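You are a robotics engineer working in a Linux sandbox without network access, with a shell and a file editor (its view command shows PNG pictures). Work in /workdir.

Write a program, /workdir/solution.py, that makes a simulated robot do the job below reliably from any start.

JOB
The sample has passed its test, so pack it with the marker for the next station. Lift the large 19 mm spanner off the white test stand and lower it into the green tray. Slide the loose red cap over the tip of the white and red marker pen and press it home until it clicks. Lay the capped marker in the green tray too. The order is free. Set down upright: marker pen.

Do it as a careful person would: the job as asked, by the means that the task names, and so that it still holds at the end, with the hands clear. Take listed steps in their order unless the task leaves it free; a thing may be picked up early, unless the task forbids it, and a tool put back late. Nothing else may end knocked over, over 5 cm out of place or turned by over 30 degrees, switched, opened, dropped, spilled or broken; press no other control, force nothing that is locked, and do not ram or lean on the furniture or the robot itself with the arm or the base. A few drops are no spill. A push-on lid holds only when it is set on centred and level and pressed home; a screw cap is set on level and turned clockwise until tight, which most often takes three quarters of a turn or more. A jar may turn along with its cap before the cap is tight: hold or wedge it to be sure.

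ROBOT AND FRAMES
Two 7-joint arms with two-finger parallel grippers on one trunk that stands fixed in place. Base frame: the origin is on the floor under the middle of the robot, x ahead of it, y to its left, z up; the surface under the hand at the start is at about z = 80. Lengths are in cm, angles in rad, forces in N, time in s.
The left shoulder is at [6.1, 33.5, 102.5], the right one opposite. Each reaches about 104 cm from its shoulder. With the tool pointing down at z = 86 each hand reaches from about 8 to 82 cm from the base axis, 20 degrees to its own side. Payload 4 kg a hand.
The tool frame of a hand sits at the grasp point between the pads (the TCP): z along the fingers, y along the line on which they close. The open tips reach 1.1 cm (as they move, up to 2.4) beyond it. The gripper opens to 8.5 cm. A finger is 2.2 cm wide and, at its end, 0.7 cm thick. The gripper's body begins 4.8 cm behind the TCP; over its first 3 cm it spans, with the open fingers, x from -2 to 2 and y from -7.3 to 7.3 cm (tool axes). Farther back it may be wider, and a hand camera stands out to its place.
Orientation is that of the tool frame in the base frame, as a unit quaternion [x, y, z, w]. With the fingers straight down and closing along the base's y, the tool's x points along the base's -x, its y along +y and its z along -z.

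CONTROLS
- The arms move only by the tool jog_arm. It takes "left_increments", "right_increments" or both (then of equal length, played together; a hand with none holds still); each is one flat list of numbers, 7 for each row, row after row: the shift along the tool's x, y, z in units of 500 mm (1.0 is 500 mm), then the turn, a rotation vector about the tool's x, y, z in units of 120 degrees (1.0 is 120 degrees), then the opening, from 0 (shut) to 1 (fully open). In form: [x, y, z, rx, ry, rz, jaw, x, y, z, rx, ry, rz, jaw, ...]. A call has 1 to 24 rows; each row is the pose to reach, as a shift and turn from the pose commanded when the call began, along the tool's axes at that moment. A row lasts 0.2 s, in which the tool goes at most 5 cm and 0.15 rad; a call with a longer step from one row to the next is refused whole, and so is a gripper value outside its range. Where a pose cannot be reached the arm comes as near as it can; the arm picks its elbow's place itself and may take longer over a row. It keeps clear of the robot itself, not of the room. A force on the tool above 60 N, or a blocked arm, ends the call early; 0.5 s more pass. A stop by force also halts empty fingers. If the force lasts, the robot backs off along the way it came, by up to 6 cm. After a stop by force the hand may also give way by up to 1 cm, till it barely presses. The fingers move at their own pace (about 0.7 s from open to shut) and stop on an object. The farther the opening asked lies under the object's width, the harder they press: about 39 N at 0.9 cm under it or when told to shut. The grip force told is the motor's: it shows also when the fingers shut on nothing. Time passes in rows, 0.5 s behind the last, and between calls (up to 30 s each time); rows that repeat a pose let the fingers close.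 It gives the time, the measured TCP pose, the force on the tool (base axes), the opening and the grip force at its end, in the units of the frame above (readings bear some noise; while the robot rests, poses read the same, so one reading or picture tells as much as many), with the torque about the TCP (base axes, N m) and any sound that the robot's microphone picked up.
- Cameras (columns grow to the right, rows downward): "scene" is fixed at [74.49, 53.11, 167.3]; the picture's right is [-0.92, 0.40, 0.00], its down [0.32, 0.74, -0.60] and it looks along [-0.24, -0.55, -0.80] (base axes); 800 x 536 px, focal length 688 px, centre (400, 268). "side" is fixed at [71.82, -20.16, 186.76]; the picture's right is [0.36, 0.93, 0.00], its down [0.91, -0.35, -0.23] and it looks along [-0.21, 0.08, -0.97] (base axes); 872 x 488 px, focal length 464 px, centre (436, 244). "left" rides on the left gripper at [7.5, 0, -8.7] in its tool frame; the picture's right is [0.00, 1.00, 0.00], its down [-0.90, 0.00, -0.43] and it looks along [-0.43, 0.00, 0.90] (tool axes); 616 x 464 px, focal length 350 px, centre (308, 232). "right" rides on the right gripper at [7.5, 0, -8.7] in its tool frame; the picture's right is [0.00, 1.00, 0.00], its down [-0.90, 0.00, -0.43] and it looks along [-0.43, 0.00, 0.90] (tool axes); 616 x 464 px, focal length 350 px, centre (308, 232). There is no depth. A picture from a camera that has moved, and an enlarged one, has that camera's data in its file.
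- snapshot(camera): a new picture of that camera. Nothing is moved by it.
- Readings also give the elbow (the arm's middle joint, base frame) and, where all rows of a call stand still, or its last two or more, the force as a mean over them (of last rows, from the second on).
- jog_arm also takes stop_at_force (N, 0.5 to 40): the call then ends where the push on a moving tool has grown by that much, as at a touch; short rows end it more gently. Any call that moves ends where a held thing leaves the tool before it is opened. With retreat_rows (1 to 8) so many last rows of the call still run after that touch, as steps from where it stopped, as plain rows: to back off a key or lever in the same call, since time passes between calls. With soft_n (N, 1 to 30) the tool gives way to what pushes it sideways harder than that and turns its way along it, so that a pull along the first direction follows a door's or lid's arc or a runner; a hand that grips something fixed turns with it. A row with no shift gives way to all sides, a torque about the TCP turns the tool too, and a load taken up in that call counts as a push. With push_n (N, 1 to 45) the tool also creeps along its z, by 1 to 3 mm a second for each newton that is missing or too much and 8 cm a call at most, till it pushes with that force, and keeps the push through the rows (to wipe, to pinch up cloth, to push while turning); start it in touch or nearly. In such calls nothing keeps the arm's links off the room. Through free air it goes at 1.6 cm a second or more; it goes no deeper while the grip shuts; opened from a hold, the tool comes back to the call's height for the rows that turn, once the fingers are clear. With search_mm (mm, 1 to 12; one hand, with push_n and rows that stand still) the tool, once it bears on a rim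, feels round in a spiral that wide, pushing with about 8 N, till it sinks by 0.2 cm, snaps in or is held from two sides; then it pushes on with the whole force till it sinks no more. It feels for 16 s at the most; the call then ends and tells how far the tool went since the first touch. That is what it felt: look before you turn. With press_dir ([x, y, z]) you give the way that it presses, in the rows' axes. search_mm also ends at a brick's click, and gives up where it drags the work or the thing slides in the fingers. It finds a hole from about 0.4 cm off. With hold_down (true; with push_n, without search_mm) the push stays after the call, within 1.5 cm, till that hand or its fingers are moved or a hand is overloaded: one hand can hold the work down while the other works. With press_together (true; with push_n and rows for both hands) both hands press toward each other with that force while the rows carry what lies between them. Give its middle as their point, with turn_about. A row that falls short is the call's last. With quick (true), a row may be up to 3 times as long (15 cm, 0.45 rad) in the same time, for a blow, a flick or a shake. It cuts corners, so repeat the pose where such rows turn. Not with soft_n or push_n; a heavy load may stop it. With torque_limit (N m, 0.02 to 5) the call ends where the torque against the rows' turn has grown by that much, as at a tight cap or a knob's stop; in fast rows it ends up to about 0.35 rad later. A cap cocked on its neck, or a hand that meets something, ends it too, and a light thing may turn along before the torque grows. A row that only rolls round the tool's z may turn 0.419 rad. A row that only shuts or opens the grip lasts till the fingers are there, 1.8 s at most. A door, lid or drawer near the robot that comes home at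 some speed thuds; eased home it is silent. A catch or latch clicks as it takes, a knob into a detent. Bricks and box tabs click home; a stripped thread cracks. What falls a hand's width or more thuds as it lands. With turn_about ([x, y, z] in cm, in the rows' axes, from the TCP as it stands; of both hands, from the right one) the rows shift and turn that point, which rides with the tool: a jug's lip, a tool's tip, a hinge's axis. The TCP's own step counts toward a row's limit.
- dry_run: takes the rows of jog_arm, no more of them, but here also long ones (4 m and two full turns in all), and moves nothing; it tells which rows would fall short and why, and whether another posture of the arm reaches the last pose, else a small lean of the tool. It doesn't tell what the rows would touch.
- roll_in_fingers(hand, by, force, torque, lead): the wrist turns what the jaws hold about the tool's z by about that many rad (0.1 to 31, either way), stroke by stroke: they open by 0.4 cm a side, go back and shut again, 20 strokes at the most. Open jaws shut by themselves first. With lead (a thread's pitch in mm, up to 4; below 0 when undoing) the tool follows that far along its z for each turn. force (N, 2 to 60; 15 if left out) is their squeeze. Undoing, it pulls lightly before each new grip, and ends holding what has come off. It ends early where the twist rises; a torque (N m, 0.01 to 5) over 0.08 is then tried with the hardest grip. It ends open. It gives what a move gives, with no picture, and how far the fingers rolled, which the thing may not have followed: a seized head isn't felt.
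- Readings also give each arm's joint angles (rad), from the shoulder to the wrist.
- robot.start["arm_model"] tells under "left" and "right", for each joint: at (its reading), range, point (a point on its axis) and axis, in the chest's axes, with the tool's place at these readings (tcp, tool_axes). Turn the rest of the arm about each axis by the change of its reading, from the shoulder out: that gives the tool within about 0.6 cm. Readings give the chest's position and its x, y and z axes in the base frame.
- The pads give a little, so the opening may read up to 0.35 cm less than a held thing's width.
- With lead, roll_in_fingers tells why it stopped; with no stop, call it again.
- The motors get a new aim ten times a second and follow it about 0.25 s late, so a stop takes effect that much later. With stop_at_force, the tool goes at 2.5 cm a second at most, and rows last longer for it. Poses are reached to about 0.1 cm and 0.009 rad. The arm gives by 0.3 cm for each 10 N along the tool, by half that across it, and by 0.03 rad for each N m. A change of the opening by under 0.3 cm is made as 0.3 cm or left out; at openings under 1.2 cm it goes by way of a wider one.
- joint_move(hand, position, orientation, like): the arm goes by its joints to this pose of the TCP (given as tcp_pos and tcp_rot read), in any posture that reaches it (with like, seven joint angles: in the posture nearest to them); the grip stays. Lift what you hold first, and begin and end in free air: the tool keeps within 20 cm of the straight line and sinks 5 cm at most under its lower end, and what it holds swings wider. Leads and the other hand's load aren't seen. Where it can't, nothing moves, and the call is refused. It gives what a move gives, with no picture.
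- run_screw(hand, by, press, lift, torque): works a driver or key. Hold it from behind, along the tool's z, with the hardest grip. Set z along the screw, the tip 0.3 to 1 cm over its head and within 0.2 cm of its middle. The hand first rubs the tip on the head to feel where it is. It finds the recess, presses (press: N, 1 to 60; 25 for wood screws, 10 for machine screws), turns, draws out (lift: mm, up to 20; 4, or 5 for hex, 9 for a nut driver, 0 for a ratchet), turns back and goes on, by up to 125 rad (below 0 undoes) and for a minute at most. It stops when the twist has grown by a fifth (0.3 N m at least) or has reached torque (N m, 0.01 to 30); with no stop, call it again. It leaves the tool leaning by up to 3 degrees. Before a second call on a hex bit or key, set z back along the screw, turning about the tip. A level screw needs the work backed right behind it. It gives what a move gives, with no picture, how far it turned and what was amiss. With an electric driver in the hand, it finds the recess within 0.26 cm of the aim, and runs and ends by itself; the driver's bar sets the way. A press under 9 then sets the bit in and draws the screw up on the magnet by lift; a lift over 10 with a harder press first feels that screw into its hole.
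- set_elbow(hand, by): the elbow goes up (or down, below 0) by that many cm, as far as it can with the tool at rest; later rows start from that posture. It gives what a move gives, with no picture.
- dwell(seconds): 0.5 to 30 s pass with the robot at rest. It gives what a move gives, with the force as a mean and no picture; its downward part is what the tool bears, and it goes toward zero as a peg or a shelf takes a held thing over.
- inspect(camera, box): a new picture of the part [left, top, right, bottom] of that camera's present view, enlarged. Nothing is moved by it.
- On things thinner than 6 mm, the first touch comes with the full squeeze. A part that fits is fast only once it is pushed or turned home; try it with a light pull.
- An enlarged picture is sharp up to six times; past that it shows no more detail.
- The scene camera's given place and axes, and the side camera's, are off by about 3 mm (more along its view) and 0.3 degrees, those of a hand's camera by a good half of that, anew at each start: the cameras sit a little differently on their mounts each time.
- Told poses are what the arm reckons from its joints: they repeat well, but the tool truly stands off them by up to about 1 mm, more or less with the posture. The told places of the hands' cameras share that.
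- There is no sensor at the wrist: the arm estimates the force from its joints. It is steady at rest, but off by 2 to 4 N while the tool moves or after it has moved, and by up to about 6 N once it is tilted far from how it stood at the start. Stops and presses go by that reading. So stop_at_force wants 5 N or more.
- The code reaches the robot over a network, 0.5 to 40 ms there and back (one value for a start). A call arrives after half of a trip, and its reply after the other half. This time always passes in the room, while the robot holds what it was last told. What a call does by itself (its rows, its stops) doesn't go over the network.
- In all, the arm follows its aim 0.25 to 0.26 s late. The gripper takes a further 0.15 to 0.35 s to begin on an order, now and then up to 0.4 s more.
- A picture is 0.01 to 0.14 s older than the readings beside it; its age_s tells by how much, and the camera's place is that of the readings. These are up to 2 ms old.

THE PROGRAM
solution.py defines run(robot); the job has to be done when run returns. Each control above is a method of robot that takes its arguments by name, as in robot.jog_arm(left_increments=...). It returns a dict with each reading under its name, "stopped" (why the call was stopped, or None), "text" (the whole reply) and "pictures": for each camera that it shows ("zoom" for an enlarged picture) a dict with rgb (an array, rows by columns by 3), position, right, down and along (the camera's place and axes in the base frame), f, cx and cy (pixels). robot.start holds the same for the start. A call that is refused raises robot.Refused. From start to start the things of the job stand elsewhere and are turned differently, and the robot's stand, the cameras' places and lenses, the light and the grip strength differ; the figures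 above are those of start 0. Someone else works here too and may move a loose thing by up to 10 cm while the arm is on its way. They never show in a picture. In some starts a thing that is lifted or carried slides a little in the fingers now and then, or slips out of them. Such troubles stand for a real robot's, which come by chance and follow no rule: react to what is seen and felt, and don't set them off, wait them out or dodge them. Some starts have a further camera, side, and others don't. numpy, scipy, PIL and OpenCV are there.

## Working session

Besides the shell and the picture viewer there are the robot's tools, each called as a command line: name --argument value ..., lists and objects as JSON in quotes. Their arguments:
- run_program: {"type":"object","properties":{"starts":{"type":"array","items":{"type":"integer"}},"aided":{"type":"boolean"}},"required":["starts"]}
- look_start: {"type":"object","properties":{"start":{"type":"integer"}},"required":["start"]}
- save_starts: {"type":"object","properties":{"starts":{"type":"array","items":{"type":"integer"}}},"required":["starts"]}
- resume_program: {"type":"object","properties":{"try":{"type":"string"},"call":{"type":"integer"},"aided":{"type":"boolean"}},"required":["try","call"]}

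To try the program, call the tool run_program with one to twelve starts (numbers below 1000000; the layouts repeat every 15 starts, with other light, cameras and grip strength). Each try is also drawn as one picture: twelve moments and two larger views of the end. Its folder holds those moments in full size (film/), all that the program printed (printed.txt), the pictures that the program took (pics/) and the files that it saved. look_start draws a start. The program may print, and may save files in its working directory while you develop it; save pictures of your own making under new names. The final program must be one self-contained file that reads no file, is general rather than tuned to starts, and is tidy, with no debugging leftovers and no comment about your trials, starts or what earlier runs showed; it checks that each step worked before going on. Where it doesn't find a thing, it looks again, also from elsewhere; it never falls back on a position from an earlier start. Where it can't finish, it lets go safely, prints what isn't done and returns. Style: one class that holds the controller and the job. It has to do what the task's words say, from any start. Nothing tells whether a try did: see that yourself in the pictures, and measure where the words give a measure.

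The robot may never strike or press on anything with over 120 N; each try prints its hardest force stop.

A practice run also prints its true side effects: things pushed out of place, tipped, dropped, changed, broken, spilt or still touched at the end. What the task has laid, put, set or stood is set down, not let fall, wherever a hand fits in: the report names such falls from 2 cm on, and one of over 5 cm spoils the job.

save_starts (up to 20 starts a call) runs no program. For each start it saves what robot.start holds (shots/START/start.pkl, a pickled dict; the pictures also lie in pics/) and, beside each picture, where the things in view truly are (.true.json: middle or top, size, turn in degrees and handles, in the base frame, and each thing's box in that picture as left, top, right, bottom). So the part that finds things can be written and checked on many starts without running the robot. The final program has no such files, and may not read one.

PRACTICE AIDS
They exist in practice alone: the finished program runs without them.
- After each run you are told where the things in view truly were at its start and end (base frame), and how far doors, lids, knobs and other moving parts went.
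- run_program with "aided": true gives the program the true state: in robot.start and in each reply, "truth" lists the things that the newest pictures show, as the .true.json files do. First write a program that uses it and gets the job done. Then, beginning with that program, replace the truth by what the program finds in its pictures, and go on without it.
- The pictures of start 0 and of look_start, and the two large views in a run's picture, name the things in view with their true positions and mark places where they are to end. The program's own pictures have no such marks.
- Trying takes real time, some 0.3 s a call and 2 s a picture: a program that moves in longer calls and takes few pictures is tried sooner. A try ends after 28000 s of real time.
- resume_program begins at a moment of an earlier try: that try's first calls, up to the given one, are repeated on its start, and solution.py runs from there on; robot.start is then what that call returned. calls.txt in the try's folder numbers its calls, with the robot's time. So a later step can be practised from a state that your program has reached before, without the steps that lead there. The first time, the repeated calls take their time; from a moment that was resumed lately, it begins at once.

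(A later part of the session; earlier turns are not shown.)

```bash
cd /workdir; cat src/b_job.py | head -c 29000
```

```text
class Packer:
    """The controller and the job. A step that doesn't work out raises RuntimeError."""

    def __init__(self, robot):
        self.robot = robot
        self.now = robot.start
        self.opening = {hand: min(self.now[hand + "_width"], OPEN) for hand in SIDE}
        self.shoulder = {
            hand: self.now["chest position"]
            + np.dot(self.now["arm_model"][hand]["point"][1], self.now["chest axes"]) for hand in SIDE}
        self.first_pictures = {name: prepared(p) for name, p in self.now["pictures"].items()}
        self.first_tools = {hand: self.tool(hand) for hand in SIDE}
        self.held = dict.fromkeys(SIDE)     # hand -> the name of what it holds
        self.grip = {}                      # hand -> that thing's pose in the tool's frame
        self.rests = {}                     # name -> pose, of the things whose place is known
        self.lost = {}                      # name -> where it was last, of the others
        self.bumps = []                     # balls where the fingers met something unforeseen
        self.pad = None
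        self.capped = False
        self.clicked = False
        self.bare = None                    # map of the bare bench
        self.field = None                   # distances to the things that stand on it

    # ---- Moving ----

    def tool(self, hand):
        return pose(self.now[hand + "_tcp_pos"], Rotation.from_quat(self.now[hand + "_tcp_rot"]).as_rotvec())

    def rows(self, hand, path):
        steps = inv(self.tool(hand)) @ np.array(path)
        turns = Rotation.from_matrix(steps[:, :3, :3]).as_rotvec() / np.radians(120)
        jaws = np.full((len(steps), 1), self.opening[hand] / OPEN)
        return {hand + "_increments": np.hstack([steps[:, :3, 3] / 50, turns, jaws]).ravel().tolist()}

    def jog(self, hand, path, **options):
        """Play a path, a pose a row. Returns why it was stopped, if it was."""
        for first in range(0, len(path), 22):
            self.now = self.robot.jog_arm(**self.rows(hand, path[first:first + 22]), **options)
            heard = "".join(self.now["text"].split("heard")[1:])
            self.clicked |= "snap" in heard or "click" in heard
            self.check_holds()
            if self.now["stopped"]:
                return self.now["stopped"]
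            distance, angle = gap_between(self.tool(hand), path[:first + 22][-1])
            if "push_n" not in options and (distance > 1 or angle > 3):
                raise RuntimeError(f"the {hand} arm fell short")
        return None

    def check_holds(self):
        for hand, name in self.held.items():
            if name and self.now[hand + "_width"] < 0.8:
                self.held[hand] = None
                self.lost[name] = (self.tool(hand) @ self.grip[hand])[:3, 3]
                raise RuntimeError(f"the {name} slipped out of the {hand} hand")

    def posture(self, hand, tools):
        """The arm's stretch and its wrist's bend and roll at these poses, with the elbow up."""
        arm = backed(tools, HAND)[..., :3, 3] - self.shoulder[hand]
        stretch, line = norm(arm, axis=-1, keepdims=True), unit(arm)
        cosine = np.clip((FOREARM ** 2 + stretch ** 2 - UPPER_ARM ** 2) / (2 * FOREARM * stretch), -1, 1)
        forearm = line * cosine - unit(Z - line * line[..., 2:]) * np.sqrt(1 - cosine ** 2)
        x, y, z = np.einsum("...ji,...j->i...", tools[..., :3, :3], forearm)
        return stretch[..., 0], np.arccos(np.clip(z, -1, 1)), abs(np.arctan2(y, x))

    def strain(self, hand, tools):
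        """A cost that grows toward the limits of the arm."""
        stretch, bend, roll = self.posture(hand, tools)
        excess = [(stretch - 66) / 7, (40 - stretch) / 5, (bend - 1.75) / 0.3, (0.4 - bend) / 0.3,
                  (roll - 1.6) / 1.5]
        beyond = (stretch > 71.8) | (bend > 2.0) | (roll > 2.85)
        return (np.maximum(excess, 0) ** 2).sum(axis=0) + 1000 * beyond

    def line(self, hand, start, end, pace):
        """Poses along a straight line; the hand rolls the way round that its wrist allows."""
        lean = swing(start[:3, 2], end[:3, 2])
        rest = inv(pose(turn=lean) @ start) @ end
        short = np.arctan2(rest[1, 0], rest[0, 0])
        paths = []
        for roll in (short, short - np.copysign(2 * np.pi, short)):
            count = max(gap_between(start, end)[0] / pace, np.hypot(norm(lean), roll) / min(pace / 20, 0.125))
            shares = np.linspace(0, 1, int(count) + 2)[1:, None]
            path = pose(turn=shares * lean) @ start @ pose(turn=shares * roll * Z)
            path[:, :3, 3] = start[:3, 3] + shares * (end - start)[:3, 3]
            paths.append(path)
        return min(paths, key=lambda path: max(self.posture(hand, path)[2].max(), 2.85))

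    def pace(self, hand):
        return 2.0 if self.held[hand] else 3.5

    def follow(self, hand, path):
        if self.jog(hand, path):
            raise RuntimeError(f"the {hand} arm was stopped: {self.now['stopped']}")

    def move(self, hand, goal, pace=1.2):
        self.follow(hand, self.line(hand, self.tool(hand), goal, pace))

    def feel(self, hand, goal, pace=0.5):
        """Move straight toward the goal until something is touched. Returns the way left."""
        for _ in range(3):
            start = self.tool(hand)
            if not self.jog(hand, self.line(hand, start, goal, pace), stop_at_force=6):
                return 0.0
            rest = gap_between(self.tool(hand), goal)[0]
            if rest < 1 or gap_between(start, self.tool(hand))[0] < 0.6:
                break
        return rest

    def set_opening(self, hand, opening):
        self.opening[hand] = opening
        self.follow(hand, [self.tool(hand)])

    # ---- Keeping clear ----

    def tray_depth(self, points):
        """How far inside the tray's inner walls points are, seen from above."""
        local = carried(inv(self.rests["tray"]), points)
        return (TRAY[:2] - TRAY_WALL - abs(local[..., :2])).min(axis=-1)

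    def loose_balls(self, without):
        return [np.column_stack([carried(thing, thing_balls(name)[:, :3]), thing_balls(name)[:, 3]])
                for name, thing in self.rests.items() if name in LYING and name != without]

    def balls(self, hand, opening=None):
        """The hand and what it holds as balls in the tool's frame."""
        balls = hand_balls(self.now[hand + "_width"] if opening is None else opening)
        if self.held[hand]:
            load = thing_balls(self.held[hand])
            balls = np.vstack([balls, np.column_stack([carried(self.grip[hand], load[:, :3]), load[:, 3]])])
        return balls

    def crowding(self, hand, tools, opening=None, target=None, low=False, alone=False):
        """By how much the hand at each pose lacks its margin to the things round it.

        The target is not kept clear of, nor is the other hand if alone; low lets the hand
        come down to the bench.
        """
        balls = self.balls(hand, opening)
        points = carried(tools, balls[:, :3])
        room = points[..., 2] - BENCH + (MARGIN if low else 0)
        if self.field is not None:
            cells = np.moveaxis(points - (*AREA[0], BENCH + 0.5), -1, 0)
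            room = np.minimum(room, ndimage.map_coordinates(self.field, cells, order=1, mode="nearest"))
        if "tray" in self.rests:
            beside = abs(self.tray_depth(points) + TRAY_WALL / 2) - TRAY_WALL / 2
            room = np.minimum(room, np.hypot(beside, np.maximum(points[..., 2] - BENCH - TRAY[2], 0)))
        others = self.loose_balls(target) + self.bumps
        if self.pad is not None:
            others.append(STAND + (*self.pad, 0))
        if not alone:
            mate = self.balls(OTHER[hand])
            others.append(np.column_stack([carried(self.tool(OTHER[hand]), mate[:, :3]), mate[:, 3] + 1.5]))
        if others:
            others = np.vstack(others)
            gaps = cdist(points.reshape(-1, 3), others[:, :3]) - others[:, 3]
            room = np.minimum(room, gaps.min(axis=1).reshape(room.shape))
        return np.maximum(MARGIN - (room - balls[:, 3]).min(axis=-1), 0)

    def route(self, hand, goal):
        """The lowest way up, over and down to the goal that keeps clear of everything."""
        start = self.tool(hand)
        routes = []
        for height in min(start[2, 3], goal[2, 3]) + np.array([0, 2, 4, 6, 8, 11, 14, 18, 23]):
            corners = [start, *(raised(end, height - end[2, 3]) for end in (start, goal) if end[2, 3] < height), goal]
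            path = np.vstack([self.line(hand, a, b, self.pace(hand)) for a, b in zip(corners, corners[1:])])
            beyond = (self.strain(hand, path) > 999).sum()
            routes.append((0.1 * height + 3 * (self.crowding(hand, path) ** 2).sum() + 2 * beyond, path))
        return min(routes, key=lambda route: route[0])[1]

    def go(self, hand, goal):
        self.follow(hand, self.route(hand, goal))

    def in_reach(self, hand, path):
        picks = np.unique(np.linspace(0, len(path) - 1, 22).round().astype(int))
        return "short" not in self.robot.dry_run(**self.rows(hand, path[picks]))["text"]

    def choose(self, hand, tools, standoffs, costs, **clearance):
        """The index of the best of these poses that the hand can reach by way of its standoff."""
        distance, angle = gap_between(self.tool(hand), standoffs)
        costs = costs + self.strain(hand, tools) + self.strain(hand, standoffs) / 3 + distance / 200 + angle / 400
        best = np.argsort(costs)[:500]
        for share in (0, 0.3, 0.6, 1):
            passing = tools[best] + share * (standoffs[best] - tools[best])
            costs[best] += self.crowding(hand, passing, low=True, **clearance) ** 2 * (1 if share else 2)
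        best = best[np.argsort(costs[best])]
        for index in best[[rank for rank in (0, 1, 3, 7, 15, 30) if rank < len(best)]]:
            if costs[index] < 25 and self.in_reach(hand, np.vstack([self.route(hand, standoffs[index]), [tools[index]]])):
                return index
        return None

    # ---- Looking ----

    def camera(self, name):
        """A camera's present place and lens."""
        first = self.first_pictures[name]
        change = self.tool(name) @ inv(self.first_tools[name]) if name in SIDE else np.eye(4)
        return dict(first, position=carried(change, first["position"][None])[0], axes=change[:3, :3] @ first["axes"])

    def snapshot(self, camera):
        return prepared(self.robot.snapshot(camera=camera)["pictures"][camera])

    def look(self, point, radius):
        """Pictures of the point's surroundings from every camera that has it in view."""
        pictures = []
        for name in self.first_pictures:
            camera = self.camera(name)
            size = np.array(camera["rgb"].shape[1::-1])
            pixel = project(camera, point)
            if not ((pixel > 0) & (pixel < size)).all():
                continue
            half = radius * camera["f"] / norm(point - camera["position"])
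            if half > size[1] / 2.5:
                pictures.append(self.snapshot(name))
            else:
                box = np.clip([pixel - half, pixel + half], 0, size).astype(int).ravel().tolist()
                pictures.append(prepared(self.robot.inspect(camera=name, box=box)["pictures"]["zoom"]))
        return pictures

    def aiming(self, hand, eye, target):
        """The tool's pose at which its camera looks from the eye at the target."""
        along = unit(np.subtract(target, eye))
        right = unit(np.cross(along, Z + unit((eye - self.shoulder[hand]) * (1, 1, 0))))
        first = self.first_pictures[hand]
        wanted, known = pose(eye), pose(first["position"])
        wanted[:3, :3], known[:3, :3] = np.column_stack([right, np.cross(along, right), along]), first["axes"]
        return wanted @ inv(known) @ self.first_tools[hand]

    def take_post(self, hand, eye, target):
        """Bring an empty hand's camera to a lookout given for the left side."""
        mirror = (1, SIDE[hand], 1)
        goal = self.aiming(hand, np.multiply(eye, mirror), np.multiply((*target, BENCH), mirror))
        if gap_between(self.tool(hand), goal)[0] > 1:
            self.opening[hand] = OPEN
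            self.go(hand, goal)

    def park(self, hand):
        self.take_post(hand, (40, 44, BENCH + 42), (60, 28))

    def watch(self, hand, point, distances=(33, 42, 52, 62)):
        """Point an empty hand's camera at the point, from as near and as steeply as it can."""
        views = np.array(list(product(distances, (10, 22, 35, 50), range(0, 360, 30))))
        eyes = point + views[:, :1] * (turned(Z, views[:, 2]) @ turned(Y, views[:, 1]))[:, :3, 2]
        tools = np.array([self.aiming(hand, eye, point) for eye in eyes])
        mate = carried(self.tool(OTHER[hand]), self.balls(OTHER[hand])[:, :3])
        near = np.maximum(25 - cdist(eyes, mate).min(axis=1), 0)
        index = self.choose(hand, tools, tools, views[:, 0] / 20 + views[:, 1] / 40 + near / 3, opening=OPEN)
        if index is not None:
            self.opening[hand] = OPEN
            self.go(hand, tools[index])

    def sweep(self, posts):
        """Pictures from the empty hands at each of these lookouts and from their parking places."""
        pictures = []
        for hand in SIDE:
            if not self.held[hand]:
                for eye, target in posts:
                    self.take_post(hand, eye, target)
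                    pictures.append(self.snapshot(hand))
                self.park(hand)
                pictures.append(self.snapshot(hand))
        return pictures + [self.snapshot(name) for name in self.first_pictures if name not in SIDE]

    def ground(self, points):
        """The height of the highest known surface below each point."""
        level = np.full(points.shape[:-1], BENCH)
        if "tray" in self.rests:
            level[self.tray_depth(points) > 0] += TRAY_FLOOR
        if self.pad is not None:
            off = norm((points - self.pad)[..., :2], axis=-1)
            for radius, top in ((12, self.pad[2] - PAD_HEIGHT), (PAD_RADIUS + 1.3, self.pad[2])):
                level[(off < radius) & (points[..., 2] > top - 0.3)] = top
        return level

    def refined(self, name, guess, pictures):
        """The resting pose near a guess that fits the pictures best."""
        if name == "tray":
            return fit(name, guess, pictures, (2.5, 2.5, 0, 0, 0, 8), 2.0)
        upright = stands(guess)
        if not upright:
            guess = fit(name, guess, pictures, (0.4, 0.4, 0.5, 0, 2, 3 if name != "cap" else 8))
        rest = self.ground(guess[None, :3, 3])[0] + (-ROUND[name][0][0] if upright else LYING[name])
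        if upright:
            return fit(name, raised(guess, rest - guess[2, 3]), pictures, (0, 0.4, 0.4, 0, 0, 0))
        if guess[2, 3] - rest + abs(guess[2, 0]) * thing_balls(name)[:, 0].max() / 2 > 0.7:
            return guess
        level = pose((*guess[:2, 3], rest), np.arctan2(guess[1, 0], guess[0, 0]) * Z)
        return fit(name, level, pictures, (0.3, 0.2, 0, 0, 0, 2), 0.2)

    def search(self, name, pictures, area=AREA):
        """Note where the pictures show the thing at rest. Returns whether they do."""
        known = self.rests.pop(name, None)
        if known is not None:
            self.lost[name] = known[:3, 3]
        if not pictures:
            return False
        poses = np.array(guesses(name, pictures, area)).reshape(-1, 4, 4)
        starts = [] if known is None else [known]
        slack = 2.0 if name == "tray" else 0.35
        scores = np.concatenate([[]] + [match(name, poses[i:i + 2000], pictures, slack)
                                        for i in range(0, len(poses), 2000)])
        for guess in poses[np.argsort(-scores)[:60]]:
            apart = [gap_between(guess, start) for start in starts]
            if len(starts) < 4 and all(distance > 1.5 or angle > 20 for distance, angle in apart):
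                starts.append(guess)
        fits = np.array([self.refined(name, start, pictures) for start in starts]).reshape(-1, 4, 4)
        scores = [match(name, found[None], pictures, 0.5 if name == "tray" else 0.15)[0] for found in fits]
        if max(scores, default=0) < SEEN[name]:
            return False
        self.rests[name] = fits[np.argmax(np.greater(scores, 0.93 * max(scores)))]
        return True

    def look_for(self, name, pictures=None):
        """Search round the place where the thing was last. Returns whether it is there."""
        point = self.rests[name][:3, 3] if name in self.rests else self.lost[name]
        area = point[:2] + np.array([[-25], [25]])
        return self.search(name, pictures or self.look(point, 20), area)

    def find(self, name):
        """Make sure that the thing's place is known, looking from elsewhere if need be."""
        if name in self.rests:
            return
        if name in self.lost:
            self.lost[name] = np.append(self.lost[name][:2], BENCH + 2)
            hands = [hand for hand in SIDE if not self.held[hand]]
            for hand in sorted(hands, key=lambda hand: -SIDE[hand] * self.lost[name][1]):
                self.watch(hand, self.lost[name])
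                if self.look_for(name):
                    return
        for posts in ([((58, 14, BENCH + 44), (68, 16))],
                      [((60, 42, BENCH + 40), (70, 48)), ((52, 5, BENCH + 34), (58, 0))]):
            if self.search(name, self.sweep(posts)):
                return
        raise RuntimeError(f"the {name} is nowhere to be seen")

    def look_in_hand(self, hand, pictures=None):
        """Measure how the held thing has slid between the pads. Returns whether it is seen."""
        name, tool = self.held[hand], self.tool(hand)
        pictures = pictures or [self.snapshot(hand)]
        guess = tool @ self.grip[hand]
        fits = np.array([fit(name, guess, pictures, (size, 0.1, size / 2, 0, 8 * size, 0.4), size / 2)
                         for size in (0.25, 0.7, 1.4)])
        scores = match(name, fits, pictures)
        if scores.max() < 0.7 * SEEN[name]:
            return False
        self.grip[hand] = self.centred(inv(tool) @ fits[np.argmax(scores > 0.95 * scores.max())], name)
        return True

    @staticmethod
    def centred(grip, name):
        """A pose in the tool's frame, brought into the plane midway between the pads."""
        grip = pose(turn=swing(grip[:3, 0], unit(grip[:3, 0] * (1, 0, 1)))) @ grip
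        grip[1, 3] = 0
        if name in ROUND:
            grip[:3, 1] = -np.copysign(1, grip[0, 0]) * Y
            grip[:3, 2] = np.cross(grip[:3, 0], grip[:3, 1])
        return grip

    def survey(self):
        """Find the things of the job and map what else stands on the bench."""
        pictures = [self.first_pictures[hand] for hand in SIDE]
        pictures += self.sweep([((58, 14, BENCH + 44), (68, 16))])
        for name in ("tray", "cap", "marker", "spanner"):
            if not self.search(name, pictures):
                self.attempt(self.find, name)
        spanner = self.rests.get("spanner")
        if spanner is not None and spanner[2, 3] > BENCH + 3:
            self.pad = fit("pad", pose(spanner[:3, 3] - 0.5 * Z), pictures, (1, 1, 0, 0, 0, 0), 0.6)[:3, 3]
        self.map_bench(pictures)

    def map_bench(self, pictures):
        """Carve away all the space through which the bare bench or the tray is seen."""
        cells = level_grid(1.0, BENCH)[:, :, 0]
        voxels = level_grid(1.0, BENCH + np.arange(CLUTTER) + 0.5)
        small = [thing[:3, 3] for name, thing in self.rests.items() if name in ROUND]
        off = cdist(cells.reshape(-1, 3), small or [(55, 0, BENCH)]).min(axis=1).reshape(cells.shape[:2])
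        self.bare = off < 7
        for _ in range(2):
            masks = [bare_pixels(picture, cells[ndimage.binary_erosion(self.bare)]) for picture in pictures]
            self.bare = seen_through(pictures, masks, cells) | (off < 7) & ndimage.binary_closing(self.bare, iterations=2)
        masks = [mask | (picture["layers"][0][..., GREEN] > 0.5) for picture, mask in zip(pictures, masks)]
        filled = np.cumprod(~seen_through(pictures, masks, voxels), axis=2).astype(bool)
        filled[:np.argmax(self.bare.sum(axis=1) > 15) + 2] = False
        filled[~filled[:, :, 2] | (off < 3)] = False
        if "tray" in self.rests:
            filled[self.tray_depth(cells) > -1.5] = False
        if self.pad is not None:
            local = carried(inv(self.rests["spanner"]), cells)
            filled[(abs(local[..., :2]) < (17, 8)).all(axis=-1), int(self.pad[2] - PAD_HEIGHT - BENCH - 1):] = False
        self.bare = ndimage.binary_closing(self.bare, iterations=2) & ~filled[:, :, 0]
        self.field = ndimage.distance_transform_edt(~np.pad(filled, ((0, 0), (0, 0), (0, 15)))) - 0.5

    def open_bench(self):
        """A map of how far each place on the bench is from its edge and from anything on it."""
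        cells = level_grid(1.0, BENCH)[:, :, 0]
        free = self.bare & (self.tray_depth(cells) < -1)
        for balls in self.loose_balls(None):
            free &= (cdist(cells.reshape(-1, 3)[:, :2], balls[:, :2]).min(axis=1) > 1.5).reshape(free.shape)
        return cells, ndimage.distance_transform_edt(free)

    # ---- Picking up and setting down ----

    def grasps(self, name):
        """Tool poses from which the resting thing can be gripped, and what speaks against each."""
        thing = self.rests[name]
        down = turned(X, 180)
        if stands(thing):
            heading, lean = np.array(list(product(range(0, 360, 15), range(-45, 46, 5)))).T
            tools = thing @ pose((ROUND[name][-1][1] - 1.2, 0, 0)) @ turned(Y, 90) @ turned(Z, heading)
            return backed(tools @ turned(Y, lean) @ down, 0.3), (lean / 16) ** 2
        stations, best_station, best_lean = {
            "marker": (np.arange(-2, 1.6), 0, 0), "cap": ([0.3], 0.3, 30), "pen": (np.arange(1, 6), 5, 30),
            "spanner": (np.arange(-7, 6, 0.5), 0, 0)}[name]
        station, heading, lean, roll = np.array(list(product(
            stations, (0, 180), range(-45, 46, 5), range(-24, 25, 8)))).T
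        tools = (thing @ pose(np.outer(station, X)) @ turned(X, roll) @ turned(Y, lean)
                 @ turned(Z, heading) @ down)
        headroom = np.minimum(tools[:, 2, 3] - self.ground(tools[:, :3, 3]), 1.7) - 0.1
        tilt = abs(tools[:, 2, :3])
        past = np.minimum((headroom - 1.1 * tilt[:, 0] - 1.6 * tilt[:, 1]) / tilt[:, 2], 1.2)
        bite = past + 0.55 * np.tan(np.radians(abs(lean)))
        costs = (((station - best_station) / 3) ** 2 + ((lean - best_lean) / 22) ** 2 + (roll / 16) ** 2
                 + (np.maximum(0.6 - bite, 0) / 0.3) ** 2 + (name == "marker") * (heading > 0))
        return tools @ pose(np.outer(past - finger_tip(1.7), Z)), costs

    def best_grasp(self, hand, name, limit):
        tools, costs = self.grasps(name)
        costs[costs > limit] += 1000
        index = self.choose(hand, tools, backed(tools, 12), costs, opening=4.0, target=name)
        return None if index is None else tools[index]

    def make_way(self, hand, point):
        """Take a hand out of the way of the other one, which is to work at the point."""
        if not self.held[hand]:
            self.park(hand)
        elif SIDE[hand] * (self.tool(hand)[1, 3] - point[1]) < 20:
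            front = AREA[0, 0] + np.argmax(self.bare.sum(axis=1) > 15)
            places = np.array(list(product(front + np.array([6, 11, 16]),
                                           point[1] + SIDE[hand] * np.array([22, 27]), BENCH + np.array([9, 13, 19]))))
            tools = np.tile(self.tool(hand), (len(places), 1, 1))
            tools[:, :3, 3] = places
            index = self.choose(hand, tools, tools, (places[:, 2] - BENCH) / 10 + abs(places[:, 0] - front - 11) / 10)
            if index is not None:
                self.go(hand, tools[index])

    def pick(self, hand, name, limit=12):
        """Lift a thing. Returns False if this hand has no good way to grip it."""
        for _ in range(4):
            self.find(name)
            self.make_way(OTHER[hand], self.rests[name][:3, 3])
            grasp = self.best_grasp(hand, name, limit)
            if grasp is None:
                return False
            self.opening[hand] = 6.5
            self.go(hand, backed(grasp, 12))
            before = self.rests[name]
            if self.look_for(name):
                distance, angle = gap_between(before, self.rests[name])
                if distance < 1.2 and angle < 8:
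                    break
        else:
            raise RuntimeError(f"the {name} isn't found at rest")
        grasp = self.rests[name] @ inv(before) @ grasp
        self.opening[hand] = 4.0
        self.move(hand, backed(grasp, 6), 1.5)
        rest = self.feel(hand, grasp)
        if rest > 0.7:
            self.bumps.append((*(self.tool(hand) @ pose((0, 0, 2.4)))[:3, 3], 0.0))
            raise RuntimeError(f"the fingers met something on their way to the {name}")
        self.move(hand, backed(grasp, rest + 0.15 * (rest > 0)))
        self.set_opening(hand, 0.0)
        thing = self.rests.pop(name)
        self.lost[name] = thing[:3, 3]
        if not 1.0 < self.now[hand + "_width"] < 2.3:
            self.set_opening(hand, 4.0)
            raise RuntimeError(f"the {hand} hand didn't get hold of the {name}")
        self.held[hand], self.grip[hand] = name, self.centred(inv(self.tool(hand)) @ thing, name)
        self.move(hand, raised(self.tool(hand), 2.5), 0.6)
        return True

    def let_go(self, hand):
        self.held[hand] = None
        self.set_opening(hand, 4.0)
        self.move(hand, backed(self.tool(hand), 6))

    def bench_spots(self, hand):
        """Poses for the held thing on the open bench within reach of both hands, with costs."""
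        name = self.held[hand]
        cells, free = self.open_bench()
        places = cells[::2, ::2][free[::2, ::2] > 2.5]
        if name == "cap" and self.grip[hand][2, 0] < -0.8:
            rest = pose((0, 0, -ROUND[name][0][0])) @ turned(Y, -90)
        else:
            rest = pose((0, 0, LYING[name]))
        spots = (pose(places)[:, None] @ turned(Z, np.arange(0, 360, 15)) @ rest).reshape(-1, 4, 4)
        under = carried(spots, thing_balls(name)[:, :3])[..., :2] - AREA[0]
        room = ndimage.map_coordinates(free, np.moveaxis(under, -1, 0), order=1).min(axis=1)
        far = [np.maximum(norm((spots[:, :3, 3] - shoulder)[:, :2], axis=1) - 63, 0) / 4
               for shoulder in self.shoulder.values()]
        return spots, np.maximum(6 - room, 0) ** 2 / 8 + 1000 * (room < 1) + np.square(far).sum(axis=0)

    def tray_spots(self, hand):
        """Poses in the tray, with costs: the pen upright in a corner, the spanner across it."""
        floor = raised(self.rests["tray"], TRAY_FLOOR)
        if self.held[hand] == "pen":
            corners = np.array(list(product((-1, 1), (-1, 1), [0]))) * (TRAY - 3.8)
            spots = floor @ pose(corners)[:, None] @ turned(Z, np.arange(0, 360, 15)) @ turned(Y, -90)
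            spots = raised(spots.reshape(-1, 4, 4), -ROUND["pen"][0][0])
            return spots, 2 - abs(spots[:, 1, 3]) / 30
        spots = floor @ turned(Z, np.arange(0, 360, 2)) @ pose((-0.2, 0, LYING["spanner"]))
        room = self.tray_depth(carried(spots, OUTLINES["spanner"][0])).min(axis=1)
        return spots, 4 * (room.max() - room) + 1000 * (room < 0.6)

    def put(self, hand, in_tray):
        """Set the held thing down. Returns False if this hand can't reach a place for it."""
        name = self.held[hand]
        hover = TRAY[2] + 2.5 if in_tray else 3.5
        for looks in range(4):
            self.find("tray")
            spots, costs = self.tray_spots(hand) if in_tray else self.bench_spots(hand)
            tools = spots @ inv(self.grip[hand])
            index = self.choose(hand, tools, raised(tools, hover), costs + (1 + tools[:, 2, 2]))
            if index is None:
                return False
            distance, _ = gap_between(self.tool(hand), raised(tools[index], hover))
            self.go(hand, raised(tools[index], hover))
            if looks and distance < 4:
                break
            if in_tray and not self.held[OTHER[hand]]:
                self.watch(OTHER[hand], self.rests["tray"][:3, 3] + 4 * Z)
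            pictures = self.look((self.tool(hand) @ self.grip[hand])[:3, 3], 26 if in_tray else 17)
            self.look_in_hand(hand, pictures if name == "spanner" else None)
            if in_tray:
                self.look_for("tray", pictures)
        self.feel(hand, raised(tools[index], 1.0), 0.5)
        if self.feel(hand, raised(tools[index], -0.7), 0.15) > 1.5:
            self.move(hand, raised(tools[index], hover))
            raise RuntimeError(f"the {name} met something on its way down")
        self.rests[name] = spots[index]
        self.let_go(hand)
        return True

    def fetch(self, hand, name):
        """Get a thing into a hand; the other hand b
```

```bash
cd /workdir; tail -c +28900 src/b_job.py; echo ------; cat src/hooks.py; cat dev/build.sh; cat dev/t2.py | head -60
```

```text
   return True

    def fetch(self, hand, name):
        """Get a thing into a hand; the other hand brings it nearer if need be."""
        other = OTHER[hand]
        if self.held[hand] == name or self.held[other] != name and self.pick(hand, name):
            return
        if self.held[other] not in (None, name):
            self.put(other, False)
        brought = (self.held[other] == name or self.pick(other, name)) and self.put(other, False)
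        if not (brought and self.pick(hand, name)):
            raise RuntimeError(f"the {name} is out of reach")

    # ---- Capping ----

    def meeting(self):
        """A pose for the marker low over the open bench, and the cap's roll about it."""
        cells, free = self.open_bench()
        worth = np.minimum(free, 11) - 0.15 * norm(cells[..., :2] - (55, 0), axis=-1)
        place = cells[np.unravel_index(worth.argmax(), worth.shape)]
        rolls = turned(X, np.arange(0, 360, 15))
        marker_tool, cap_tool = inv(self.grip["right"]), pose((CAP_HOME, 0, 0)) @ inv(self.grip["left"])
        balls = hand_balls(1.8)
        # Cameras at right angles see the joint best, and the hands must not meet.
        pairs = np.array([
            3 * (marker_tool[:3, 1] @ tool[:3, 1]) ** 2 + 3 * max(0, 2.5 - (
                cdist(carried(marker_tool, balls[:, :3]), carried(tool, balls[:, :3]))
                - balls[:, 3] - balls[:, 3:]).min()) ** 2 for tool in rolls @ cap_tool])
        steps = np.arange(len(rolls))
        options = []
        for height, heading, rise in product((8, 12, 17), range(0, 181, 30), (0, 25, 45, 65)):
            markers = raised(pose(place), height) @ turned(Z, heading) @ turned(Y, -rise) @ rolls
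            costs = {}
            for hand, tools in (("right", markers @ marker_tool), ("left", markers @ cap_tool)):
                crossed = np.maximum(18 - SIDE[hand] * (backed(tools, HAND)[:, 1, 3] - place[1]), 0) / 8
                costs[hand] = (self.strain(hand, tools) + 2 * (1 + tools[:, 2, 2]) ** 2 + crossed ** 2
                               + 3 * self.crowding(hand, tools, alone=True) ** 2)
            total = costs["right"][:, None] + costs["left"][(steps[:, None] + steps) % len(rolls)] + pairs
            right, apart = np.unravel_index(total.argmin(), total.shape)
            options.append((total.min() + height / 10, markers[right], rolls[apart]))
        return min(options, key=lambda option: option[0])[1:]

    def held_pose(self, hand):
        return self.tool(hand) @ self.grip[hand]

    def cap_goal(self, roll, along):
        """The left tool's pose that puts the cap on the marker's axis, so far along it."""
        return self.held_pose("right") @ roll @ pose((along, 0, 0)) @ inv(self.grip["left"])

    def sight_joint(self):
        """Correct the cap's place by how both hands' cameras see it against the marker's nib."""
        marker, cap = self.held_pose("right"), self.held_pose("left")
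        nib, mouth = pose((ROUND["marker"][-1][1] - 0.5, 0, 0)), pose((ROUND["cap"][0][0], 0, 0))
        believed = (cap @ mouth - marker @ nib)[:3, 3]
        directions, errors = [], []
        for hand in SIDE:
            picture = self.snapshot(hand)
            spread = (0.25, 0.25, 0.25, 0, 1, 1)
            seen = (fit("cap", cap, [picture], spread, 0.25) @ mouth
                    - fit("marker", marker, [picture], spread, 0.25) @ nib)[:3, 3]
            sight = unit((marker @ nib)[:3, 3] - picture["position"])
            across = np.cross(marker[:3, 0], sight)
            for direction in (unit(across), 0.3 * norm(across) ** 2 * np.cross(unit(across), sight)):
                directions.append(direction)
                errors.append(direction @ (seen - believed))
        error = np.linalg.lstsq(np.vstack([directions, 0.05 * np.eye(3)]), errors + [0, 0, 0], rcond=None)[0]
        self.grip["left"] = inv(self.tool("left")) @ pose(error) @ cap

    def cap_place(self):
        """The cap's middle in the marker's frame."""
        return (inv(self.held_pose("right")) @ self.held_pose("left"))[:3, 3]

    def cap_marker(self):
        marker, roll = self.meeting()
        self.go("right", marker @ inv(self.grip["right"]))
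        self.go("left", self.cap_goal(roll, CAP_AT_NIB + 5))
        for attempt in range(4):
            for hand in SIDE:
                if not self.look_in_hand(hand):
                    name = self.held[hand]
                    self.put(hand, False)
                    raise RuntimeError(f"the {name} doesn't sit well in the {hand} hand")
            for _ in range(4):
                self.move("left", self.cap_goal(roll, CAP_AT_NIB + 1.5))
                self.sight_joint()
                if norm(self.cap_place()[1:]) < 0.1:
                    break
            self.clicked = False
            self.feel("left", self.cap_goal(roll, CAP_HOME - 0.3), 0.25)
            push = dict(push_n=18 + 4 * attempt, press_dir=(-self.grip["left"][:3, 0]).tolist())
            if self.cap_place()[0] < CAP_HOME + 1:
                self.jog("left", [self.tool("left")] * 10, **push)
            elif attempt and self.cap_place()[0] < CAP_HOME + 2.5:
                self.jog("left", [self.tool("left")] * 10, search_mm=3, **push)
            if self.clicked:
                break
            self.move("left", self.cap_goal(roll, CAP_AT_NIB + 3))
        else:
            raise RuntimeError("the cap doesn't click home")
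        self.capped = True
        self.held.update(left="pen", right="pen")
        self.grip["left"] = self.grip["left"] @ pose((-CAP_HOME, 0, 0))
        self.let_go("right")
        self.look_in_hand("left")
        self.park("right")

    # ---- The job ----

    def packed(self, name):
        if name not in self.rests or "tray" not in self.rests:
            return False
        thing = self.rests[name]
        points = carried(thing, thing_balls(name)[:, :3])
        settled = stands(thing) if name == "pen" else points[:, 2].max() < BENCH + 2.5
        return settled and self.tray_depth(points).min() > -0.3

    def pack_pen(self):
        if not self.capped:
            self.fetch("left", "cap")
            self.fetch("right", "marker")
            self.fetch("left", "cap")
            self.cap_marker()
        self.fetch("left", "pen")
        if not self.put("left", True):
            self.put("left", False)

    def pack_spanner(self):
        if "spanner" not in self.held.values():
            if not (self.pick("left", "spanner", 3) or self.pick("right", "spanner") or self.pick("left", "spanner")):
                raise RuntimeError("the spanner is out of reach")
        hand = "left" if self.held["left"] else "right"
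        if not (self.put(hand, True) or self.put(hand, False)):
            raise RuntimeError("there is no place for the spanner")

    def check_tray(self):
        """See where the tray, the pen and the spanner are now."""
        self.find("tray")
        self.park("right")
        self.watch("left", self.rests["tray"][:3, 3] + 4 * Z, (42, 52))
        pictures = self.look(self.rests["tray"][:3, 3] + 4 * Z, 22)
        for name in ("tray", "pen", "spanner"):
            if name in self.rests:
                self.look_for(name, pictures)

    def attempt(self, step, *arguments):
        """Do a step; if it fails, tell why and draw the empty hands back."""
        try:
            step(*arguments)
        except (RuntimeError, self.robot.Refused) as trouble:
            print(f"Setback: {trouble}.")
            for hand in SIDE:
                if not self.held[hand] and self.tool(hand)[2, 3] < BENCH + 15:
                    self.jog(hand, self.line(hand, self.tool(hand), backed(self.tool(hand), 6), 1.2))

    def empty_hands(self):
        for hand in SIDE:
            if self.held[hand]:
                self.attempt(self.put, hand, False)

    def work(self):
        self.survey()
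        for _ in range(3):
            for name, step in (("pen", self.pack_pen), ("spanner", self.pack_spanner)):
                for _ in range(6):
                    if not self.packed(name):
                        self.attempt(step)
                self.empty_hands()
            self.attempt(self.check_tray)
            if self.packed("pen") and self.packed("spanner"):
                break
        for hand in SIDE:
            self.attempt(self.park, hand)
        undone = [text for text, done in (("the cap is not on the marker", self.capped),
                                          ("the marker does not stand in the tray", self.packed("pen")),
                                          ("the spanner does not lie in the tray", self.packed("spanner"))) if not done]
        print("Not done: " + "; ".join(undone) + "." if undone else "Done.")


def run(robot):
    Packer(robot).work()
------


# ---------------- development hooks ----------------
import time as _time, traceback as _tb, pickle as _pickle
_LOG = open('log.txt', 'w')
def _log(*a):
    print(*a, file=_LOG, flush=True)
def _show(T):
    return '(%.2f %.2f %.2f h%.1f e%.1f)' % (*T[:3, 3], np.degrees(np.arctan2(T[1, 0], T[0, 0])), np.degrees(np.arcsin(np.clip(T[2, 0], -1, 1))))
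_TRUE = {}; _NAMES = {'marker': 'marker pen', 'pen': 'marker pen', 'cap': 'marker cap', 'spanner': 'spanner', 'tray': 'pass tray'}
class _Spy:
    def __init__(s, robot): s.r = robot; s.start = robot.start; s.Refused = robot.Refused; s.n = 0; s.t = 0; s.pics = 0
    def __getattr__(s, name):
        def call(**kw):
            s.n += 1
            try: reply = getattr(s.r, name)(**kw)
            except s.r.Refused as e: _log('   REFUSED', name, e); raise
            s.t = reply.get('time_s', s.t)
            if name in ('snapshot', 'inspect'):
                s.pics += 1
                for t in reply.get('truth') or []:
                    if 'centre' in t: _TRUE[t['name']] = (t['centre'], t.get('yaw'), t.get('tilt'), s.n)
            extra = [l for l in reply['text'].split('\n') if l and not l.startswith(('left_', 'right_', 'chest', 'time_s', 'left joints allow', 'right joints allow'))]
            opts = {k: v for k, v in kw.items() if 'increments' not in k}
            if name == 'jog_arm' and (extra or opts):
                h = 'left' if 'left_increments' in kw else 'right'
                _log('   #%d jog' % s.n, h, list(opts), reply[h + '_tcp_pos'], 'F', reply[h + '_contact_force'], 'w', reply[h + '_width'], ' | '.join(extra)[:170])
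            if name == 'dry_run' and 'short' in reply['text']: _log('   #%d dry' % s.n, reply['text'][:200].replace('\n', ' | '))
            return reply
        return call
def _wrap(name, after):
    plain = getattr(Packer, name)
    def wrapped(self, *a, **k):
        t0 = _time.process_time()
        result = plain(self, *a, **k)
        _log('#%d %.0fs %s' % (self.robot.n, self.robot.t, name), after(self, result, *a, **k), 'cpu %.1f' % (_time.process_time() - t0))
        return result
    setattr(Packer, name, wrapped)
_LAST = []
_match = match
def match(name, poses, pictures, slack=0.1):
    r = _match(name, poses, pictures, slack)
    if len(poses) <= 3: _LAST.extend(np.round(r, 2).tolist())
    return r
def _scores():
    r = list(_LAST); _LAST.clear(); return r
_wrap('search', lambda s, r, name, pics, *a: f"{name} {_show(s.rests[name]) if r else 'NOT SEEN'} {_scores()} n{len(pics)} true {_TRUE.get(_NAMES[name])}")
_wrap('look_in_hand', lambda s, r, hand, *a: f"{hand} {r} grip {_show(s.grip[hand])} at {_show(s.held_pose(hand))} {_scores()} true {_TRUE.get(_NAMES[s.held[hand]])}")
_wrap('best_grasp', lambda s, r, hand, name, *a: f"{hand} {name} " + ('None' if r is None else 'tool %s z %s in thing %s crowd %.2f' % (_show(r), np.round(r[:3, 2], 2), np.round((inv(s.rests[name]) @ r)[:3, 3], 2), s.crowding(hand, r[None], 4.0, name, True)[0])))
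_wrap('pick', lambda s, r, hand, name, *a: f"{hand} {name} {r} " + (f"grip {_show(s.grip[hand])} w {s.now[hand + '_width']}" if r else ''))
_wrap('put', lambda s, r, hand, tray: f"{hand} tray={tray} {r} " + ' '.join(f'{k}{_show(v)}' for k, v in s.rests.items()))
_wrap('meeting', lambda s, r: f"{_show(r[0])} right z {np.round((r[0] @ inv(s.grip['right']))[:3, 2], 2)} left z {np.round((r[0] @ r[1] @ inv(s.grip['left']))[:3, 2], 2)}")
_wrap('sight_joint', lambda s, r: f"{np.round(s.cap_place(), 2)}")
_wrap('cap_marker', lambda s, r: '')
_wrap('survey', lambda s, r: (_pickle.dump({k: v for k, v in s.__dict__.items() if k in ('bare', 'field', 'pad', 'rests')}, open('map.pkl', 'wb')), f'pad {s.pad}')[1])
_print = print
def print(*a, **k):
    _print(*a, **k)
    if 'file' not in k: _print('>>', *a, file=_LOG, flush=True)
def run(robot):
    spy = _Spy(robot)
    try: Packer(spy).work()
    except Exception: print(_tb.format_exc()[-1200:])
    print('calls', spy.n, 'pictures', spy.pics, 'time', spy.t)
#!/bin/sh
cd /workdir
cat src/a_head.py src/b_job.py > solution.py
[ "$1" = dev ] && cat src/hooks.py $2 >> solution.py
python3 -m py_compile solution.py && wc -l solution.py
import sys,time,json,glob; sys.path.insert(0,'/workdir/dev')
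exec(open('/workdir/src/a_head.py').read())
import pics as PP
def truth(s):
    out={}
    for f in glob.glob(f'/workdir/shots/{s%15}/pics/*.true.json'):
        for t in json.load(open(f))['things']:
            if 'centre' in t: out[t['name']]=t
            elif t['name']=='pass tray': out.setdefault('pass tray',dict(t,centre=t['top']))
    return out
def show(T): return '%.2f %.2f %.2f yaw %.1f el %.1f'%(*T[:3,3],np.degrees(np.arctan2(T[1,0],T[0,0])),np.degrees(np.arcsin(np.clip(T[2,0],-1,1))))
def load(run):
    out=[];seen=set()
    for x in PP.run(run):
        k=tuple(np.round(x['position'],1))+(round(x['f']),)
        if k not in seen: seen.add(k); out.append(prepared(x))
    return out
if __name__=='__main__':
  for s in map(int,sys.argv[2:]):
    pcs=load(f'009_start{s}'); tr=truth(s)
    print('start',s,len(pcs))
    for name,key in (('cap','marker cap'),('marker','marker pen'),('tray','pass tray'),('spanner','spanner')):
        if name[0] not in sys.argv[1]: continue
        t0=time.time()
        if name=='cap': G=[pose(b)@turned(Y,-90) for b in patches(pcs,RED,82.2)]; sp=(0,.4,.4,0,0,0); reach=.4
        if name=='marker': G=[pose(b)@turned(Z,a)@pose((5.5,0,0)) for b in patches(pcs,RED,80.9) for a in range(0,360,5)]; sp=(.4,.4,0,0,0,3); reach=.4
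        if name=='tray': G=[pose((b[0],b[1],80))@turned(Z,a) for b in patches(pcs,GREEN,83) for a in range(0,180,15)]; sp=(2.5,2.5,0,0,0,8); reach=2
        if name=='spanner': G=[g for h in (80.8,82.5,84.2,85.9) for g in spanner_guesses(pcs,h)]; sp=(.4,.3,.5,0,0,1.5); reach=.3
        G=np.array(G); t1=time.time()
        sc=match(name,G,pcs,reach); t2=time.time()
        keep=[]
        for i in np.argsort(-sc):
            if all(norm(G[i][:3,3]-G[k][:3,3])>5 or abs(G[i][:3,0]@G[k][:3,0])<.8 for k in keep): keep.append(i)
            if len(keep)==3: break
        print(' ',name,len(G),'true',*[tr.get(key,{}).get(k) for k in('centre','yaw')],'t %.1f %.1f'%(t1-t0,t2-t1))
        for i in keep[:2]:
            t0=time.time(); T=fit(name,G[i],pcs,sp,reach)
            print('     %.2f'%sc[i],show(T),'%.2f'%match(name,T[None],pcs)[0],np.round([match(name,T[None],[x])[0] for x in pcs],2),'%.1fs'%(time.time()-t0))
def draw(x,items,crop=None,k=2):
    im=cv2.resize(x['rgb'],None,fx=k,fy=k,interpolation=cv2.INTER_CUBIC); allp=[]
    for name,T in items:
        pts=OUTLINES[name][0]
        if name in ROUND:
            eye=carried(inv(T),x['position'][None])[0]; T=T@pose(turn=np.arctan2(-eye[1],eye[2])*X); pts=pts*np.where(np.isclose(pts[:,0],np.clip(eye[0],ROUND[name][0][0],ROUND[name][-1][1]))[:,None],(1,1,-1),1)
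        for u in project(x,carried(T,pts)):
            if np.isfinite(u).all(): cv2.circle(im,tuple(int(round(v)) for v in (u+.5)*k-.5),2,(0,0,255) if name!='cap' else (255,255,0),-1); allp.append(u)
    if crop and allp:
        c=(np.min(allp,0)+np.max(allp,0))/2*k; h=crop*k
        im=cv2.getRectSubPix(im,(int(2*h),int(2*h)),tuple(map(float,c)))
    return im
def pic(run,n): return prepared(PP.load(glob.glob(f'/workdir/runs/{run}/pics/{n:03d}_*.png')[0]))
```

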